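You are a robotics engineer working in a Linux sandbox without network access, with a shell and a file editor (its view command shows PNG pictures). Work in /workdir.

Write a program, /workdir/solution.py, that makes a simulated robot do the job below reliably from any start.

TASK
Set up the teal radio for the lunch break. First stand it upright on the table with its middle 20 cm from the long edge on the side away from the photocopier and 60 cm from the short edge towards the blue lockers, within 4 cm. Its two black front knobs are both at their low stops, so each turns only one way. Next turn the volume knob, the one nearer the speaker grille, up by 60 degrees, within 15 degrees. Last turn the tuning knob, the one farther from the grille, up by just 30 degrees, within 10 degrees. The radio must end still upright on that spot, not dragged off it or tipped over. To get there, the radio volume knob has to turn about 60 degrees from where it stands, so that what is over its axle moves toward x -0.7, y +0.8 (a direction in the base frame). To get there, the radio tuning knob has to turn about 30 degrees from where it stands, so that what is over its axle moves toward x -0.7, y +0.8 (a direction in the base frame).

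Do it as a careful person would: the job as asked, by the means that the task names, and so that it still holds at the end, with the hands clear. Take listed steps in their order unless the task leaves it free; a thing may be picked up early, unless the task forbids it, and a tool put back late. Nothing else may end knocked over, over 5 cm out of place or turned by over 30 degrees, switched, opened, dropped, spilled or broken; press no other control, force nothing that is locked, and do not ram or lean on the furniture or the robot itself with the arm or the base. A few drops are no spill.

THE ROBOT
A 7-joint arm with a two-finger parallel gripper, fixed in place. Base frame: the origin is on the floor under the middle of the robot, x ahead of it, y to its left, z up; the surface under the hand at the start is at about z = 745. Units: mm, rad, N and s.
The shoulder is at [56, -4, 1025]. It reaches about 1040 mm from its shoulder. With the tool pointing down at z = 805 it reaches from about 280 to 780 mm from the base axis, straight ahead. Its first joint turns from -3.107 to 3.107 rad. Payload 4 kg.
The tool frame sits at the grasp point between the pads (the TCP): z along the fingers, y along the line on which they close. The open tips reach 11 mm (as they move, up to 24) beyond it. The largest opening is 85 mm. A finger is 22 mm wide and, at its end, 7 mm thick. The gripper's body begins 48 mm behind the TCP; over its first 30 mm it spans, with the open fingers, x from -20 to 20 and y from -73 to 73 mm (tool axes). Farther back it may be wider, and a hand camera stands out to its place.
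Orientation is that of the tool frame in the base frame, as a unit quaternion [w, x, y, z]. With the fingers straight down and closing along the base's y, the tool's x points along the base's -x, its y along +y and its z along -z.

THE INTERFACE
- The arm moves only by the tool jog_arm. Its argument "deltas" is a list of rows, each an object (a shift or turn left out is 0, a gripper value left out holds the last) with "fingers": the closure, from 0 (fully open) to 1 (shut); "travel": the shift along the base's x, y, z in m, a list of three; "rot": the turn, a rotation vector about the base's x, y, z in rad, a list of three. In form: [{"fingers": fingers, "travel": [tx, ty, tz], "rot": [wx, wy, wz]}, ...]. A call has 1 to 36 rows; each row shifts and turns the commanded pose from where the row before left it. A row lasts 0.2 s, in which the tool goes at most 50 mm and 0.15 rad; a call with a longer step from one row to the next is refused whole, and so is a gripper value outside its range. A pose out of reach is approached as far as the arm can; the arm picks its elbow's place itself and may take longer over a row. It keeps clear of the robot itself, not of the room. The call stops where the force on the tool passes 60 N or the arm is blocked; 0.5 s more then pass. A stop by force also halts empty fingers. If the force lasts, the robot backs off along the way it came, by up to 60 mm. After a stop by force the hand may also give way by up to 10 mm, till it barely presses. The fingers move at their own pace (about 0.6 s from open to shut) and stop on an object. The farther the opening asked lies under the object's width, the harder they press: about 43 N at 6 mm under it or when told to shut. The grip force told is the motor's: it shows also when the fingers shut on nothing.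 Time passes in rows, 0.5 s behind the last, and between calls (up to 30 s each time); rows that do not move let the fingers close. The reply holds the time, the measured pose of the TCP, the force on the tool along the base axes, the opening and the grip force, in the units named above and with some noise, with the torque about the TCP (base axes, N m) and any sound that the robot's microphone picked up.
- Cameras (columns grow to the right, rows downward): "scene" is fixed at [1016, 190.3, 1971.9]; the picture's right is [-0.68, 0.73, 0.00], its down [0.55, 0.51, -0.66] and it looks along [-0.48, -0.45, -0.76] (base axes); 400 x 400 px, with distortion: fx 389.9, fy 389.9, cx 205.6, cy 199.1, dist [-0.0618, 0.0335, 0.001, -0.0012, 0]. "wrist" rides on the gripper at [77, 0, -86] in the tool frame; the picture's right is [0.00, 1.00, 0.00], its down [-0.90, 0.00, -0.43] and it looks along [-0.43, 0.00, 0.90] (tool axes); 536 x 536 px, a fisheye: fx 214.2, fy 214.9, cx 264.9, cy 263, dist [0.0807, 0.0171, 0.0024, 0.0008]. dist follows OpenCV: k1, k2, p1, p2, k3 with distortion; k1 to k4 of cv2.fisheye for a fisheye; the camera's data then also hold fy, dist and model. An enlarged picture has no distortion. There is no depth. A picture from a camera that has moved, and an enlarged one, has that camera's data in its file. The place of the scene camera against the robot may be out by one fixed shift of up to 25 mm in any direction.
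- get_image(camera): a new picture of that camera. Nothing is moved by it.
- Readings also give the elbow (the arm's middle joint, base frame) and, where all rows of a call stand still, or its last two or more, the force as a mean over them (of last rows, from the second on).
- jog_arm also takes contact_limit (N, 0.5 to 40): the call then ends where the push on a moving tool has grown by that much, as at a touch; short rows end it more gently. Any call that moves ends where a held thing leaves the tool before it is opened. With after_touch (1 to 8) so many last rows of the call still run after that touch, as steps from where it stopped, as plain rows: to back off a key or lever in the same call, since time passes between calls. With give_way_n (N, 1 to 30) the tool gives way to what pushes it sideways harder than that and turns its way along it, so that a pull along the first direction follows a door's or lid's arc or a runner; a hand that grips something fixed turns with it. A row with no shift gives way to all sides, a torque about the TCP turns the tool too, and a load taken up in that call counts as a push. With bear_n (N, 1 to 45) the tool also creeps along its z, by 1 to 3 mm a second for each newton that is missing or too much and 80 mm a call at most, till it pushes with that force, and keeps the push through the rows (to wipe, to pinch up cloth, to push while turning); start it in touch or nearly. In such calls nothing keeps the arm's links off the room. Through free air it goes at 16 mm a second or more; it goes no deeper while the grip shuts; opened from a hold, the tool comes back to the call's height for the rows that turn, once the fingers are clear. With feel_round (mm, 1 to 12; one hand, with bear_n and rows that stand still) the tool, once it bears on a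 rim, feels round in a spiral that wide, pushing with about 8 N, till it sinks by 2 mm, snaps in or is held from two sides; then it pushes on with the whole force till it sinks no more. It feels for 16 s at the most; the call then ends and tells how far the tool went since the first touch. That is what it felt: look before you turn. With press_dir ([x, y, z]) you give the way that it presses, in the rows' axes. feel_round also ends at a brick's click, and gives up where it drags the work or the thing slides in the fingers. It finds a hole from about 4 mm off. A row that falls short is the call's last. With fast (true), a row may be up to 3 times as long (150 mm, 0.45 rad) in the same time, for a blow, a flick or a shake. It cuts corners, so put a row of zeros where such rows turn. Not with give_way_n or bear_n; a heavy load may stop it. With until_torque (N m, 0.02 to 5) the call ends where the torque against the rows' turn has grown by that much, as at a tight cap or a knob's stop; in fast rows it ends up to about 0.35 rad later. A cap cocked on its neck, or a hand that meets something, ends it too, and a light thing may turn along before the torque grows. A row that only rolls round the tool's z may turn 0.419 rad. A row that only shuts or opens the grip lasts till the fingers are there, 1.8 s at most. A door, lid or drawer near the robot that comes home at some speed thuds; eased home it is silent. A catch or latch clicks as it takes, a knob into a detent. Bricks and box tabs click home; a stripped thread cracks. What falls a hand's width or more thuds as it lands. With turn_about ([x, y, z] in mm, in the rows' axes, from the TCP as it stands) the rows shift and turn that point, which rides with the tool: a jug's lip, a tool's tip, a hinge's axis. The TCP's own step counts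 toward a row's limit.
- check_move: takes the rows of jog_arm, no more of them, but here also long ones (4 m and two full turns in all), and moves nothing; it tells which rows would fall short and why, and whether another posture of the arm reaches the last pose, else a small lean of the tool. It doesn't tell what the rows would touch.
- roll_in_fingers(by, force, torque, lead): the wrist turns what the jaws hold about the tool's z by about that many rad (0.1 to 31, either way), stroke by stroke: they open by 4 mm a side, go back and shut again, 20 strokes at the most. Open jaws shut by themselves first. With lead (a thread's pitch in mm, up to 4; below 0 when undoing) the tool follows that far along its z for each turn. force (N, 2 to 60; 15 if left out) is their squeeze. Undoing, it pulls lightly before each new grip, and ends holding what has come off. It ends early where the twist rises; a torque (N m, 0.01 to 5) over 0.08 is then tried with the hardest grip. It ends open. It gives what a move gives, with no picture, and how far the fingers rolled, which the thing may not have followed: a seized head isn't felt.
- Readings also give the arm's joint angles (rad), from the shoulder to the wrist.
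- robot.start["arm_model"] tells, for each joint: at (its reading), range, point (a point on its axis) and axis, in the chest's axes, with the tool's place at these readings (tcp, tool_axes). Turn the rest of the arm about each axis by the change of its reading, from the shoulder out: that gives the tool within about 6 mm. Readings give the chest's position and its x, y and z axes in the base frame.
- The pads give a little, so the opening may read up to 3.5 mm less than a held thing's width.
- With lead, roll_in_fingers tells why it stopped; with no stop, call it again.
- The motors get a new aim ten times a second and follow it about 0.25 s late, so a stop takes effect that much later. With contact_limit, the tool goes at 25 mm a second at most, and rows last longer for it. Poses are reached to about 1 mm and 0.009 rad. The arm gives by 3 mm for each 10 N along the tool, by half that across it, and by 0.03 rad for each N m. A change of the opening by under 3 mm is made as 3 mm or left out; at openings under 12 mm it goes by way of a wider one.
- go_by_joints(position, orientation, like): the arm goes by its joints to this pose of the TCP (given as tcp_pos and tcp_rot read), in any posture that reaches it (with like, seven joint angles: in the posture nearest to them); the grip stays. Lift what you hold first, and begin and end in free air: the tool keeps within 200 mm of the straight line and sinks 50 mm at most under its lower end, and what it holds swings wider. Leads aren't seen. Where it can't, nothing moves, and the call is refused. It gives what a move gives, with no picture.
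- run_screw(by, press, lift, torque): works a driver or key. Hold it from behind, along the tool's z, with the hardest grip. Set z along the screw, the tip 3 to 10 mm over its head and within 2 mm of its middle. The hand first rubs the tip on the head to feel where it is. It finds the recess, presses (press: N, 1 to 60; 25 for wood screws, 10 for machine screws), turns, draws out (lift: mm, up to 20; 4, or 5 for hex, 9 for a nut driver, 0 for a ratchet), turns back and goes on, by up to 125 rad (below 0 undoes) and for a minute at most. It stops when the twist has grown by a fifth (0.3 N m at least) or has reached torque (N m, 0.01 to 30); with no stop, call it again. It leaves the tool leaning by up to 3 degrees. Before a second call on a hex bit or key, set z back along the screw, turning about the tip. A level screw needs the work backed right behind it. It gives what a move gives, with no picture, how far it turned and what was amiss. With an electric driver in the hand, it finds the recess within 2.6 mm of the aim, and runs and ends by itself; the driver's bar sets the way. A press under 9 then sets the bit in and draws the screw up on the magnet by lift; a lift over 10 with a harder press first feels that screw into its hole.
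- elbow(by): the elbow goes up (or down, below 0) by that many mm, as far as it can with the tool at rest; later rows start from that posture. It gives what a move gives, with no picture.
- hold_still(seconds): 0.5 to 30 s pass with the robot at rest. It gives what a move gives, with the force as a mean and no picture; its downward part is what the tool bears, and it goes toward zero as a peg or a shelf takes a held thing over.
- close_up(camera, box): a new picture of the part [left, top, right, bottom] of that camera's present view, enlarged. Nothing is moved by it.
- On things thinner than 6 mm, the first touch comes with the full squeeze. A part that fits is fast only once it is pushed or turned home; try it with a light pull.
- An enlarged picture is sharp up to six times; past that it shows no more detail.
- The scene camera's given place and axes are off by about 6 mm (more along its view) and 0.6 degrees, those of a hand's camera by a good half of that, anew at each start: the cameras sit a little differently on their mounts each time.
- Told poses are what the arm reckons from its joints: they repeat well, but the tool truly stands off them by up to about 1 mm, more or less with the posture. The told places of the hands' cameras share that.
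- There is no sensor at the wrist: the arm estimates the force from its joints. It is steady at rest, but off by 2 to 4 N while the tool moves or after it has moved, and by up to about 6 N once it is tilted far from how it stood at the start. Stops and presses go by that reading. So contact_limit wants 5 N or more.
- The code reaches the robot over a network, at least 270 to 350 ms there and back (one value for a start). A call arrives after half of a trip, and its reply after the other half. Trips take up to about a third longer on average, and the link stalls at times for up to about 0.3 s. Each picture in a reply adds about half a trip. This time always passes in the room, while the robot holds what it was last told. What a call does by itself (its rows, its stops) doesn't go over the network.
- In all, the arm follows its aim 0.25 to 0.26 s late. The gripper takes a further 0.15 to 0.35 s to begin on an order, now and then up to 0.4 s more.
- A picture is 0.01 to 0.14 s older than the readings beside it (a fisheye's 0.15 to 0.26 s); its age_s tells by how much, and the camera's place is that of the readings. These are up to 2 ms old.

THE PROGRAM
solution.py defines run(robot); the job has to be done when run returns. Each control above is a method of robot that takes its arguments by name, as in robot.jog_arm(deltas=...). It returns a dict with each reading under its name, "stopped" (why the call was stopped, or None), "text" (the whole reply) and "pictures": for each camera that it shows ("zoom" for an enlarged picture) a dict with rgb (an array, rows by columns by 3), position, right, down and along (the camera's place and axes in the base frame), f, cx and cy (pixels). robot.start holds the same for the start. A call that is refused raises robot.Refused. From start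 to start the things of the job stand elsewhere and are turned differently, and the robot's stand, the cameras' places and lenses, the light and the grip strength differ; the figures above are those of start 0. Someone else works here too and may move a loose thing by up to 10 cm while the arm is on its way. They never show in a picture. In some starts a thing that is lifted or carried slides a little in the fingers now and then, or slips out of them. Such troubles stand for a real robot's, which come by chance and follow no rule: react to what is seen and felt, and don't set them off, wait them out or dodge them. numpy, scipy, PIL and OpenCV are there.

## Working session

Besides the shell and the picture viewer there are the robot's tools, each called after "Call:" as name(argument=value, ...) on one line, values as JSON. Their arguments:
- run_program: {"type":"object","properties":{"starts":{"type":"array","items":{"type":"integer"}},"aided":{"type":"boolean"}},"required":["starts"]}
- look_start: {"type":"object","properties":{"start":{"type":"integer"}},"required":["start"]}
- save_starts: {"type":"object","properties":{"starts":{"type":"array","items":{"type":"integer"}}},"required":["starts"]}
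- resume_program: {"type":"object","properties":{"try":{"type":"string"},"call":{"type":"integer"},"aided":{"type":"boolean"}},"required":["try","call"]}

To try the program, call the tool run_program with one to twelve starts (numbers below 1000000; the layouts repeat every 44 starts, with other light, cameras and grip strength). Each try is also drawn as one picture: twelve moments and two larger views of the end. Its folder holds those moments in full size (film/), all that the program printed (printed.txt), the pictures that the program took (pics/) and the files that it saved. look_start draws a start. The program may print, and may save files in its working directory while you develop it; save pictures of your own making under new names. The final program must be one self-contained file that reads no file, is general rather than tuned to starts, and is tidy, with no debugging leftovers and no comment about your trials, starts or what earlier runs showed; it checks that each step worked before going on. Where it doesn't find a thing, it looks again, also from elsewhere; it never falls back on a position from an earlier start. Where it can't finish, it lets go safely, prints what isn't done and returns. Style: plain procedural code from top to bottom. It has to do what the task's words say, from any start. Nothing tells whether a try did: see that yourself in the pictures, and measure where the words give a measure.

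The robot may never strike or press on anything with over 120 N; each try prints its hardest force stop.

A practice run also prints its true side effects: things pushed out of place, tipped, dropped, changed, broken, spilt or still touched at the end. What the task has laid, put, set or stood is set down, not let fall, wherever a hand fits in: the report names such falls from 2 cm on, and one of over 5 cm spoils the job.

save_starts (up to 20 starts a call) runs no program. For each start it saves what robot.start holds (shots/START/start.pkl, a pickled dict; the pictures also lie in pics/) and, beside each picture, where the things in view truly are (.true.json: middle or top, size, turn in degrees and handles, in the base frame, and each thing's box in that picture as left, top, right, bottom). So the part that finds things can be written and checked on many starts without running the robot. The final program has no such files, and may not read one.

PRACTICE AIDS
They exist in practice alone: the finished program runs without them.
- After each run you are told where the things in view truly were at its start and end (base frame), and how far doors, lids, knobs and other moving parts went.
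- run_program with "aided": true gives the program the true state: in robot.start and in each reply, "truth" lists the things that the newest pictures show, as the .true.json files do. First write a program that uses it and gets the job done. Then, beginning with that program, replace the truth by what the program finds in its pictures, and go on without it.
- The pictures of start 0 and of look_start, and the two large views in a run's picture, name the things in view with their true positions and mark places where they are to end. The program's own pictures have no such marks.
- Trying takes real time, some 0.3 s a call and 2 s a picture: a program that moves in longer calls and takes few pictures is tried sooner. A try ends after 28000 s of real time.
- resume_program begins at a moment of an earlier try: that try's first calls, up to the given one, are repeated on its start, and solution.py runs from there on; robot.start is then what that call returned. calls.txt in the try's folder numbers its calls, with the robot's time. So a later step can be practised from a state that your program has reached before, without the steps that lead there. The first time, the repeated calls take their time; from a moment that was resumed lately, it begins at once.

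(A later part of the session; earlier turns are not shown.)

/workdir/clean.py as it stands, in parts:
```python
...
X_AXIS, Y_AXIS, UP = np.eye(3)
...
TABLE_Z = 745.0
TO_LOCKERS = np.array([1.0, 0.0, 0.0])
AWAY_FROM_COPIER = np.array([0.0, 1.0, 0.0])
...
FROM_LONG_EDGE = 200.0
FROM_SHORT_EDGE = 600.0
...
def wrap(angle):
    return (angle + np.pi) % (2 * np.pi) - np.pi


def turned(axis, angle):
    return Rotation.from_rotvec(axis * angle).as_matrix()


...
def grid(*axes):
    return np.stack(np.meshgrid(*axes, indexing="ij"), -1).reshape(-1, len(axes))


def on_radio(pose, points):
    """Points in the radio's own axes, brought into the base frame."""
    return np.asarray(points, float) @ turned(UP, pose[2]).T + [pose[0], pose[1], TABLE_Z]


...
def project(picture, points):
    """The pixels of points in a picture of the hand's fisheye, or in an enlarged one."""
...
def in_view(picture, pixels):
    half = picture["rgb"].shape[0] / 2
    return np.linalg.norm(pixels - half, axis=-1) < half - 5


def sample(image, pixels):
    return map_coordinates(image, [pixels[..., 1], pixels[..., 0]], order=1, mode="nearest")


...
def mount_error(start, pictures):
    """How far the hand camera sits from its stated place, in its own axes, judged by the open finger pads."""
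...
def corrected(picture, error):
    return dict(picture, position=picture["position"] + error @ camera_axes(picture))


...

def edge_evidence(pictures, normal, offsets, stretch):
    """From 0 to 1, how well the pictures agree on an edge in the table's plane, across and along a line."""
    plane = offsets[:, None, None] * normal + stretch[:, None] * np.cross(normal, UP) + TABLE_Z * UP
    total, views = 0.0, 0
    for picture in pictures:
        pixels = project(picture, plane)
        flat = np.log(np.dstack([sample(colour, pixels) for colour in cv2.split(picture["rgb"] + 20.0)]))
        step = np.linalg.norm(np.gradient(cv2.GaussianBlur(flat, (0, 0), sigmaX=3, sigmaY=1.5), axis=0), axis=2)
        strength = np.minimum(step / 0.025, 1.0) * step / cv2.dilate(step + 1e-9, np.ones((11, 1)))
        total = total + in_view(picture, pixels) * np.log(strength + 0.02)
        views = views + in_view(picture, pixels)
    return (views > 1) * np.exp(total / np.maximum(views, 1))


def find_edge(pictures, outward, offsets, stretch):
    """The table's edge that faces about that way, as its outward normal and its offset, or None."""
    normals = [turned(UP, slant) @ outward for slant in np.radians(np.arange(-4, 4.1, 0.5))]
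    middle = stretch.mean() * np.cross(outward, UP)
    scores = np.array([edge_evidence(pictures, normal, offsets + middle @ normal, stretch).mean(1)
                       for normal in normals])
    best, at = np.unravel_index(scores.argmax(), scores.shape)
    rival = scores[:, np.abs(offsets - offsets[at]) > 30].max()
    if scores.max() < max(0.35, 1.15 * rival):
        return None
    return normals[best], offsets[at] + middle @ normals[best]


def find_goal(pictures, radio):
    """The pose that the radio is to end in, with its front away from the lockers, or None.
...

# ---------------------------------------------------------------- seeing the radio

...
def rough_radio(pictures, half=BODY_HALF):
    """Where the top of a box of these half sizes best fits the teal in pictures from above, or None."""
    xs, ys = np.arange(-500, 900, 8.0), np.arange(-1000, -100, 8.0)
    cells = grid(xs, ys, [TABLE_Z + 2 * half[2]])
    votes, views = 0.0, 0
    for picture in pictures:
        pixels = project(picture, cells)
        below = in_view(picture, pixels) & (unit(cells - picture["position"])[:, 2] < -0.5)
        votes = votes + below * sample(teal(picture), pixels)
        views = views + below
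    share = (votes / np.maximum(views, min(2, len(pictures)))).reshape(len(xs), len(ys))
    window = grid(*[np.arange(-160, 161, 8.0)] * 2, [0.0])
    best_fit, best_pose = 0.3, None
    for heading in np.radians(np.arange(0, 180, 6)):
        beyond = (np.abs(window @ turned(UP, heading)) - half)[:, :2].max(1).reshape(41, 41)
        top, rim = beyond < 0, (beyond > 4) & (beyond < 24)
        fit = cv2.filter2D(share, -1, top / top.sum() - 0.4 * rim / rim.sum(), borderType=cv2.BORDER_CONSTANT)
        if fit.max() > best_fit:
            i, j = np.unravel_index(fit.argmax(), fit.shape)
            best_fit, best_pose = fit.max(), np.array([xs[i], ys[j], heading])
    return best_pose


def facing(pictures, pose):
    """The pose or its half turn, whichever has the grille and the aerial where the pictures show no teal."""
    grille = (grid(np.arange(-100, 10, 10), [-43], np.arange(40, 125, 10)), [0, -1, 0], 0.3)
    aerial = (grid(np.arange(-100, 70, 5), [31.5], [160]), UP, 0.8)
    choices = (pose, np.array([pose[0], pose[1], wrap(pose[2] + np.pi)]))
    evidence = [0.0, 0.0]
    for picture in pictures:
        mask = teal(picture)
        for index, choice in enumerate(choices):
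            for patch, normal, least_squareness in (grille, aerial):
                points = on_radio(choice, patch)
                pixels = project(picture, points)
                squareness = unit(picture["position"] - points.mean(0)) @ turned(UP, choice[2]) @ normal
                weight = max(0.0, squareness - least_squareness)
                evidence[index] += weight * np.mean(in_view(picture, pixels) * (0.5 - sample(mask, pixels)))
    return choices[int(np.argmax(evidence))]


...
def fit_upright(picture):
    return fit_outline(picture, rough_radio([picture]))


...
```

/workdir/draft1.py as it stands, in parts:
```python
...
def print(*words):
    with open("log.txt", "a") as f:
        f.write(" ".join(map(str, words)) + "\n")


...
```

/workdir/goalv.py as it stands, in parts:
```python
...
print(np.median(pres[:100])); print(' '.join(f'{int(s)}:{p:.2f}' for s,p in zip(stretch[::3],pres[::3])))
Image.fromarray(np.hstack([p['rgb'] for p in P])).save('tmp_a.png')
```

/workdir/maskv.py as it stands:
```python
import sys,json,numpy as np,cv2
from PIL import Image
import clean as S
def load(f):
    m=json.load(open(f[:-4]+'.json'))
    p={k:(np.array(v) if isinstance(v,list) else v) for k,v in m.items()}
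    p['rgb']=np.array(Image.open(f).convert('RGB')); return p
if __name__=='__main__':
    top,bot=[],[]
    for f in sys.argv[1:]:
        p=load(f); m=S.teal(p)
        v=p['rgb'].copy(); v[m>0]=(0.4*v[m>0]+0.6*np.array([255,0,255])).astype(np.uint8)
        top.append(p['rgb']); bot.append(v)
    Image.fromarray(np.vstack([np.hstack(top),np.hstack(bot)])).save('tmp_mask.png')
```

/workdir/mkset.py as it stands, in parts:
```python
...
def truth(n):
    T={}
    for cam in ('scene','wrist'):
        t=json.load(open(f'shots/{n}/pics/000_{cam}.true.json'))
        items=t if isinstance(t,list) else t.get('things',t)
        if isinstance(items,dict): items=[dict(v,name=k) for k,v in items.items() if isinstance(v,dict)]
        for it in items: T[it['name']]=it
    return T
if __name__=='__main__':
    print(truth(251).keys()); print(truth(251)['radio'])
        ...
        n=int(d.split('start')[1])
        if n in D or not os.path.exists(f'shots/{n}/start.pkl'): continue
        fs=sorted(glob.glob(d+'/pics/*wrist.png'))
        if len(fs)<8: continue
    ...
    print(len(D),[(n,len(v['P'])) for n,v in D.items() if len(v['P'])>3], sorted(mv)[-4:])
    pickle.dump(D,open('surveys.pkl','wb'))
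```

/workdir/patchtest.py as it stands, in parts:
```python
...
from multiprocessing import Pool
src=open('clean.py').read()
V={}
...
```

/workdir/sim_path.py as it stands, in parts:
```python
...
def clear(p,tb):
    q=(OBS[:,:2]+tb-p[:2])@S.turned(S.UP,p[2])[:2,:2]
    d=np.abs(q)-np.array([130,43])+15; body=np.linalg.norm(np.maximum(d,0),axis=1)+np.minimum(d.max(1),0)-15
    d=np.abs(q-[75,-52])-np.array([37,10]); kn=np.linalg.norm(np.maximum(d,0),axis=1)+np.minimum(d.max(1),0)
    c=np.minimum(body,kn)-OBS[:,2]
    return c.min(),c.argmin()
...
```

```bash
cd /workdir; cat > prof.py <<'EOF'
import pickle,numpy as np,cv2
from PIL import Image
import clean as S
from clean import *
D=pickle.load(open('surveys.pkl','rb'))
for n,v in D.items():
    if v['table'] is None:
        v['table']=np.round((S.find_goal(v['P'],v['radio'])[:2]-[0,200])/50)*50; print(n,v['table'])
pickle.dump(D,open('surveys.pkl','wb'))
def hidden(picture,radio):
    box=on_radio(radio,grid(np.linspace(-145,145,7),[-62,62],[0,175]))
    hull=cv2.convexHull(project(picture,box).astype(np.int32))
    return cv2.fillConvexPoly(np.zeros(picture['rgb'].shape[:2]),hull,1.0)
def ev(pictures,normal,offsets,stretch):
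    plane = offsets[:, None, None] * normal + stretch[:, None] * np.cross(normal, UP) + TABLE_Z * UP
    total, views = 0.0, 0
    for picture in pictures:
        pixels = project(picture, plane)
        flat = np.log(np.dstack([sample(colour, pixels) for colour in cv2.split(picture["rgb"] + 20.0)]))
        step = np.linalg.norm(np.gradient(cv2.GaussianBlur(flat, (0, 0), sigmaX=3, sigmaY=1.5), axis=0), axis=2)
        strength = np.minimum(step / 0.025, 1.0) * step / cv2.dilate(step + 1e-9, np.ones((11, 1)))
        ok=in_view(picture,pixels)&(sample(picture['hidden'],pixels)<0.5)
        total = total + ok * np.log(strength + 0.02); views = views + ok
    return np.where(views>1,np.exp(total / np.maximum(views, 1)),np.nan)
rows=[];rows0=[];rows2=[]
for n,v in D.items():
    P=[dict(p,hidden=hidden(p,v['radio'])) for p in v['P'][:3]]
    middle=on_radio(v['radio'],[0,0,0])
    normal,offset=S.find_edge(P,AWAY_FROM_COPIER,np.arange(middle[1]-40,-60,2.0),middle[0]+np.arange(-480,320,8.0))
    st=v['table'][0]+600+np.arange(-800,500,8.0)
    rows.append(ev(P,normal,offset+np.arange(-16,17,2.0),st)[6:11].max(0))
    rows0.append(S.edge_evidence(P,normal,offset+np.arange(-16,17,2.0),st)[6:11].max(0))
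    off=v['table'][0]+600+np.arange(-500,300,2.0)
    sc=np.max([np.nan_to_num(ev(P,turned(UP,s)@TO_LOCKERS,off+(turned(UP,s)@TO_LOCKERS)[1]*(offset-230),np.arange(60,400,8.0)-offset)).mean(1) for s in np.radians([-2,-1,0,1,2])],0)
    rows2.append(sc)
def im(R,k):
    R=np.array(R); g=np.dstack([np.nan_to_num(R)*255]*3); g[np.isnan(R)]=[0,0,160]
    return np.repeat(np.repeat(g.clip(0,255).astype(np.uint8),8,0),k,1)
Image.fromarray(np.hstack([im(rows0,3),im(rows,3),im(rows2,1)])).save('tmp_a.png')
R=np.array(rows2); true=R[:,240:261].max(1); other=np.delete(R,np.s_[235:266],1).max(1)
print(np.sort(true)[:8].round(2),np.sort(other)[-8:].round(2),np.sort(true/other)[:8].round(2))
EOF
OMP_NUM_THREADS=1 python prof.py
```

```text
2 [ 200. -650.]
108 [ 150. -650.]
222 [ 200. -650.]
224 [ 200. -600.]
240 [ 150. -650.]
[0.57 0.58 0.59 0.6  0.6  0.65 0.65 0.66] [0.6  0.61 0.62 0.64 0.64 0.69 0.76 0.77] [0.96 1.06 1.08 1.09 1.09 1.12 1.16 1.17]
```

View /workdir/tmp_a.png

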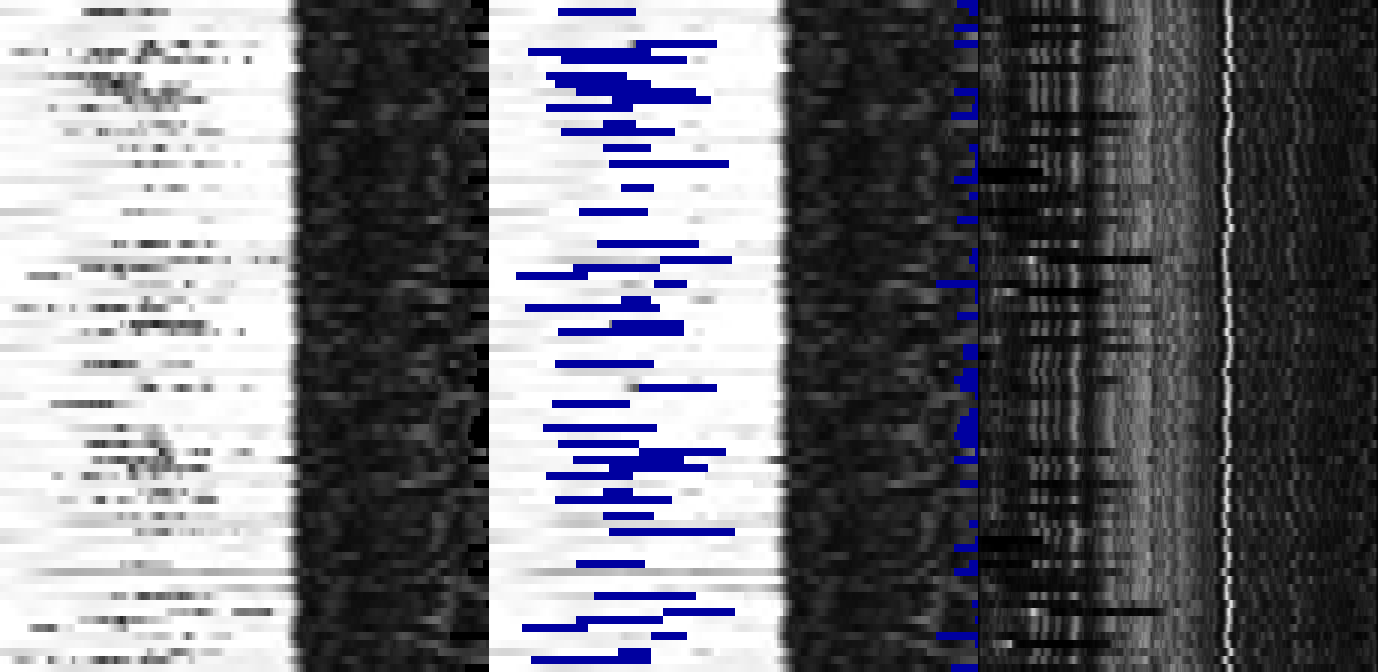

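```bash
cd /workdir; cp clean.py clean_v3.py; python - <<'EOF'
s=open('clean.py').read()
a=s.index('def edge_evidence'); b=s.index('# ---------------------------------------------------------------- seeing the radio')
new='''def covered_by(radio, picture):
    """1 where the standing radio covers a picture, else 0."""
    box = on_radio(radio, grid(np.linspace(-145, 145, 7), [-62, 62], [0, 175]))
    hull = cv2.convexHull(project(picture, box).astype(np.int32))
    return cv2.fillConvexPoly(np.zeros(picture["rgb"].shape[:2]), hull, 1.0)


def edge_evidence(pictures, normal, offsets, stretch):
    """From 0 to 1, how well the pictures agree on an edge in the table's plane, across and along a line.

    It is NaN at the places that fewer than two of them show.
    """
    plane = offsets[:, None, None] * normal + stretch[:, None] * np.cross(normal, UP) + TABLE_Z * UP
    total, views = 0.0, 0
    for picture in pictures:
        pixels = project(picture, plane)
        shown = in_view(picture, pixels) & (sample(picture["covered"], pixels) < 0.5)
        flat = np.log(np.dstack([sample(colour, pixels) for colour in cv2.split(picture["rgb"] + 20.0)]))
        step = np.linalg.norm(np.gradient(cv2.GaussianBlur(flat, (0, 0), sigmaX=3, sigmaY=1.5), axis=0), axis=2)
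        strength = np.minimum(step / 0.025, 1.0) * step / cv2.dilate(step + 1e-9, np.ones((11, 1)))
        total = total + shown * np.log(strength + 0.02)
        views = views + shown
    return np.where(views > 1, np.exp(total / np.maximum(views, 1)), np.nan)


def find_edge(pictures, outward, offsets, stretch):
    """The table's edge that faces about that way, as its outward normal and its offset, or None."""
    normals = [turned(UP, slant) @ outward for slant in np.radians(np.arange(-4, 4.1, 0.5))]
    middle = stretch.mean() * np.cross(outward, UP)
    evidence = np.array([edge_evidence(pictures, normal, offsets + middle @ normal, stretch) for normal in normals])
    scores = np.nansum(evidence, 2) / np.maximum(np.isfinite(evidence).sum(2), 0.6 * len(stretch))
    best, at = np.unravel_index(scores.argmax(), scores.shape)
    rival = scores[:, np.abs(offsets - offsets[at]) > 30].max()
    if scores.max() < max(0.35, 1.15 * rival):
        return None
    return normals[best], offsets[at] + middle @ normals[best]


def find_corner(pictures, edge, stretch):
    """Where along the stretch an edge ends, or None unless it is seen to reach that place and not to go on."""
    normal, offset = edge
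    presence = edge_evidence(pictures, normal, offset + np.arange(-16, 17, 2.0), stretch)[6:11].max(0)
    end = np.clip(np.nancumsum(presence - 0.4).argmax(), 4, len(stretch) - 20)
    return stretch[end] if presence[end - 4:end].mean() > 0.4 > presence[end + 1:end + 20].mean() else None


def find_goal(pictures, radio):
    """The pose that the radio is to end in, with its front away from the lockers, or None.

    The long edge is found first, and the short edge is sought where the long one ends.
    """
    pictures = [dict(picture, covered=covered_by(radio, picture)) for picture in pictures]
    middle = on_radio(radio, [0, 0, 0])
    stretch = middle @ TO_LOCKERS + np.arange(-480, 1000, 8.0)
    offsets = np.arange(middle @ AWAY_FROM_COPIER - 40, -60, 2.0)
    long_edge = find_edge(pictures, AWAY_FROM_COPIER, offsets, stretch[:100])
    corner = None if long_edge is None else find_corner(pictures, long_edge, stretch)
    if corner is None:
        return None
    normal, offset = long_edge
    short_edge = find_edge(pictures, TO_LOCKERS, corner + np.arange(-30, 90, 2.0), np.arange(60, 400, 8.0) - offset)
    if short_edge is None:
        return None
    x, y = np.linalg.solve([normal[:2], short_edge[0][:2]], [offset - FROM_LONG_EDGE, short_edge[1] - FROM_SHORT_EDGE])
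    return np.array([x, y, np.arctan2(-normal[1], -normal[0])])


'''
open('clean.py','w').write(s[:a]+new+s[b:])
EOF
cat > goaltest.py <<'EOF'
import pickle,types,sys,time,numpy as np
from multiprocessing import Pool
src=open('clean.py').read()
src=src.replace("    if scores.max() < max(0.35","    LOG.append((scores.max(),scores.max()/rival))\n    if scores.max() < max(0.35")
src=src.replace("    return stretch[end] if","    LOG.append((presence[end - 4:end].mean(),presence[end + 1:end + 20].mean(),stretch[end]))\n    return stretch[end] if")
S=types.ModuleType('v'); S.LOG=[]; exec(src,S.__dict__)
D=pickle.load(open(sys.argv[1] if len(sys.argv)>1 else 'surveys.pkl','rb'))
def one(job):
    n,idx=job; v=D[n]; S.LOG.clear(); t=time.process_time()
    g=S.find_goal([v['P'][i] for i in idx],v['radio'])
    return n,None if g is None else g[:2]-v['table']-[0,200],list(S.LOG),time.process_time()-t
if __name__=='__main__':
  with Pool(2) as P:
    for idx in ((0,1,2),(0,1),(0,2),(1,2)):
        R=P.map(one,[(n,idx) for n in D])
        ok=[r for r in R if r[1] is not None]
        E=np.array([np.hypot(*r[1]) for r in ok])
        print(idx,'found',len(ok),'of',len(R),'worst',np.sort(E)[-4:].round(1),'none',[(r[0],len(r[2])) for r in R if r[1] is None][:14],'t',round(max(r[3] for r in R),2))
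        print('   long score',np.sort([r[2][0][0] for r in ok])[:3].round(2),'ratio',np.sort([r[2][0][1] for r in ok])[:3].round(2),
          '| before',np.sort([r[2][1][0] for r in ok])[:3].round(2),'after',np.sort([r[2][1][1] for r in ok])[-3:].round(2),
          'corner',np.percentile([r[2][1][2]-D[r[0]]['table'][0]-600 for r in ok],[0,50,100]).round(0),
          '| short',np.sort([r[2][2][0] for r in ok])[:3].round(2),'ratio',np.sort([r[2][2][1] for r in ok])[:3].round(2))
  if 251 in D: print(one((251,(0,1,2))),one((251,(0,1,2,3))))
EOF
OMP_NUM_THREADS=1 python goaltest.py
```

```text
(0, 1, 2) found 84 of 84 worst [ 8.8  9.  10.1 11.9] none [] t 1.49
   long score [0.78 0.82 0.88] ratio [1.37 1.39 1.39] | before [0.65 0.73 0.74] after [0.18 0.18 0.21] corner [-52. -20.  -2.] | short [0.58 0.63 0.68] ratio [1.82 1.85 1.93]
(0, 1) found 77 of 84 worst [10.4 11.  11.8 15.2] none [(40, 1), (105, 2), (109, 2), (207, 2), (237, 2), (241, 2), (251, 2)] t 1.1
   long score [0.58 0.66 0.69] ratio [1.17 1.19 1.26] | before [0.51 0.58 0.61] after [0.23 0.24 0.25] corner [-56. -20.  -2.] | short [0.49 0.56 0.63] ratio [1.38 1.4  1.6 ]
(0, 2) found 68 of 84 worst [ 8.2  8.5  8.7 10.3] none [(37, 1), (40, 2), (100, 1), (105, 1), (109, 2), (205, 1), (207, 2), (213, 1), (232, 1), (234, 1), (237, 1), (239, 3), (241, 1), (249, 1)] t 0.93
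   long score [0.44 0.55 0.57] ratio [1.16 1.18 1.25] | before [0.59 0.6  0.72] after [0.18 0.19 0.21] corner [-40. -18.  14.] | short [0.43 0.49 0.58] ratio [1.36 1.42 1.43]
(1, 2) found 84 of 84 worst [ 8.1  8.2  8.8 12.1] none [] t 0.97
   long score [0.55 0.6  0.61] ratio [1.26 1.33 1.37] | before [0.71 0.75 0.81] after [0.18 0.22 0.26] corner [-52. -18.  -2.] | short [0.86 0.87 0.9 ] ratio [1.86 1.93 2.27]
(251, array([ 2.        , -4.27199019]), [(np.float64(0.927107236305497), np.float64(2.39812728680307)), (np.float64(0.9081955472981851), np.float64(0.10199049330189357), np.float64(740.0)), (np.float64(0.9230886330139851), np.float64(3.481163000640656))], 1.098849151) (251, array([ 0.        , -4.25453645]), [(np.float64(0.9257018508310546), np.float64(2.343806193254388)), (np.float64(0.8722027570877591), np.float64(0.09887779444017859), np.float64(740.0)), (np.float64(0.8531742918464505), np.float64(3.899611267925817))], 1.622444294)
```

```bash
cd /workdir; cat > margins.py <<'EOF'
import pickle,types,sys,glob,numpy as np
from multiprocessing import Pool
from maskv import load
from mkset import truth
src=open('clean.py').read()
src=src.replace("    return choices[int(np.argmax(evidence))]","    LOG.append(abs(evidence[0]-evidence[1]))\n    return choices[int(np.argmax(evidence))]")
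src=src.replace("        if fit.max() > best_fit:","        FITS.append(fit)\n        if fit.max() > best_fit:")
S=types.ModuleType('v'); S.LOG=[]; S.FITS=[]; exec(src,S.__dict__)
D=pickle.load(open('surveys.pkl','rb'))
def rough(P):
    S.FITS.clear(); r=S.rough_radio(P); F=np.max(S.FITS,0)
    xs,ys=np.meshgrid(np.arange(-500,900,8.0),np.arange(-1000,-100,8.0),indexing='ij')
    return r,F.max(),F[np.hypot(xs-r[0],ys-r[1])>260].max()
def one(n):
    v=D[n]; T=truth(n); yaw=np.radians(T['radio']['yaw']) if 'radio' in T else None
    start=pickle.load(open(f'shots/{n}/start.pkl','rb'))
    fs=sorted(glob.glob(v['run']+'/pics/*wrist.png'))
    err=S.mount_error(start,[load(f) for f in fs[1:4]])
    out=[n]
    r,best,rival=rough(v['P'][:3]); out+=[best,rival]
    for P,true in ((v['P'][:3],yaw),([S.corrected(load(fs[1+len(v['P'])]),err)],yaw),([S.corrected(load(fs[-1]),err)],-np.pi/2)):
        if len(P)==1:
            if P[0]['along'][2]>-0.85 or true is None: out+=[np.nan]; continue
            r,share=S.fit_upright(P[0])
            if share<0.55: out+=[np.nan]; continue
        if true is None: out+=[np.nan]; continue
        f=S.facing(P,r); out.append(S.LOG[-1]*(1 if abs(S.wrap(f[2]-true))<1 else -1))
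    return out
if __name__=='__main__':
    with Pool(2) as P: R=np.array(P.map(one,[n for n in D if n>=100]))
    print('radio fit min',np.sort(R[:,1])[:3].round(2),'rival max',np.sort(R[:,2])[-3:].round(2))
    for k,name in ((3,'survey'),(4,'first hover'),(5,'last hover')):
        o=np.argsort(R[:,k])[:6]; print(name,[(int(R[i,0]),round(R[i,k],3)) for i in o],'median',np.nanmedian(R[:,k]).round(3))
EOF
OMP_NUM_THREADS=1 python margins.py
```

```text
radio fit min [0.7  0.71 0.72] rival max [0.08 0.09 0.09]
survey [(233, np.float64(-0.1)), (215, np.float64(-0.07)), (206, np.float64(-0.037)), (235, np.float64(0.002)), (238, np.float64(0.003)), (254, np.float64(0.007))] median 0.154
first hover [(232, np.float64(0.119)), (105, np.float64(0.121)), (230, np.float64(0.123)), (249, np.float64(0.124)), (228, np.float64(0.125)), (250, np.float64(0.125))] median 0.135
last hover [(251, np.float64(0.088)), (230, np.float64(0.123)), (219, np.float64(0.124)), (215, np.float64(0.126)), (255, np.float64(0.126)), (201, np.float64(0.128))] median 0.134
```

```bash
cd /workdir; awk '{ if (length($0)>120) print FILENAME": "FNR }' clean.py; cp clean.py solution.py; python -W error -c "import solution"
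```

```text
(no output)
```

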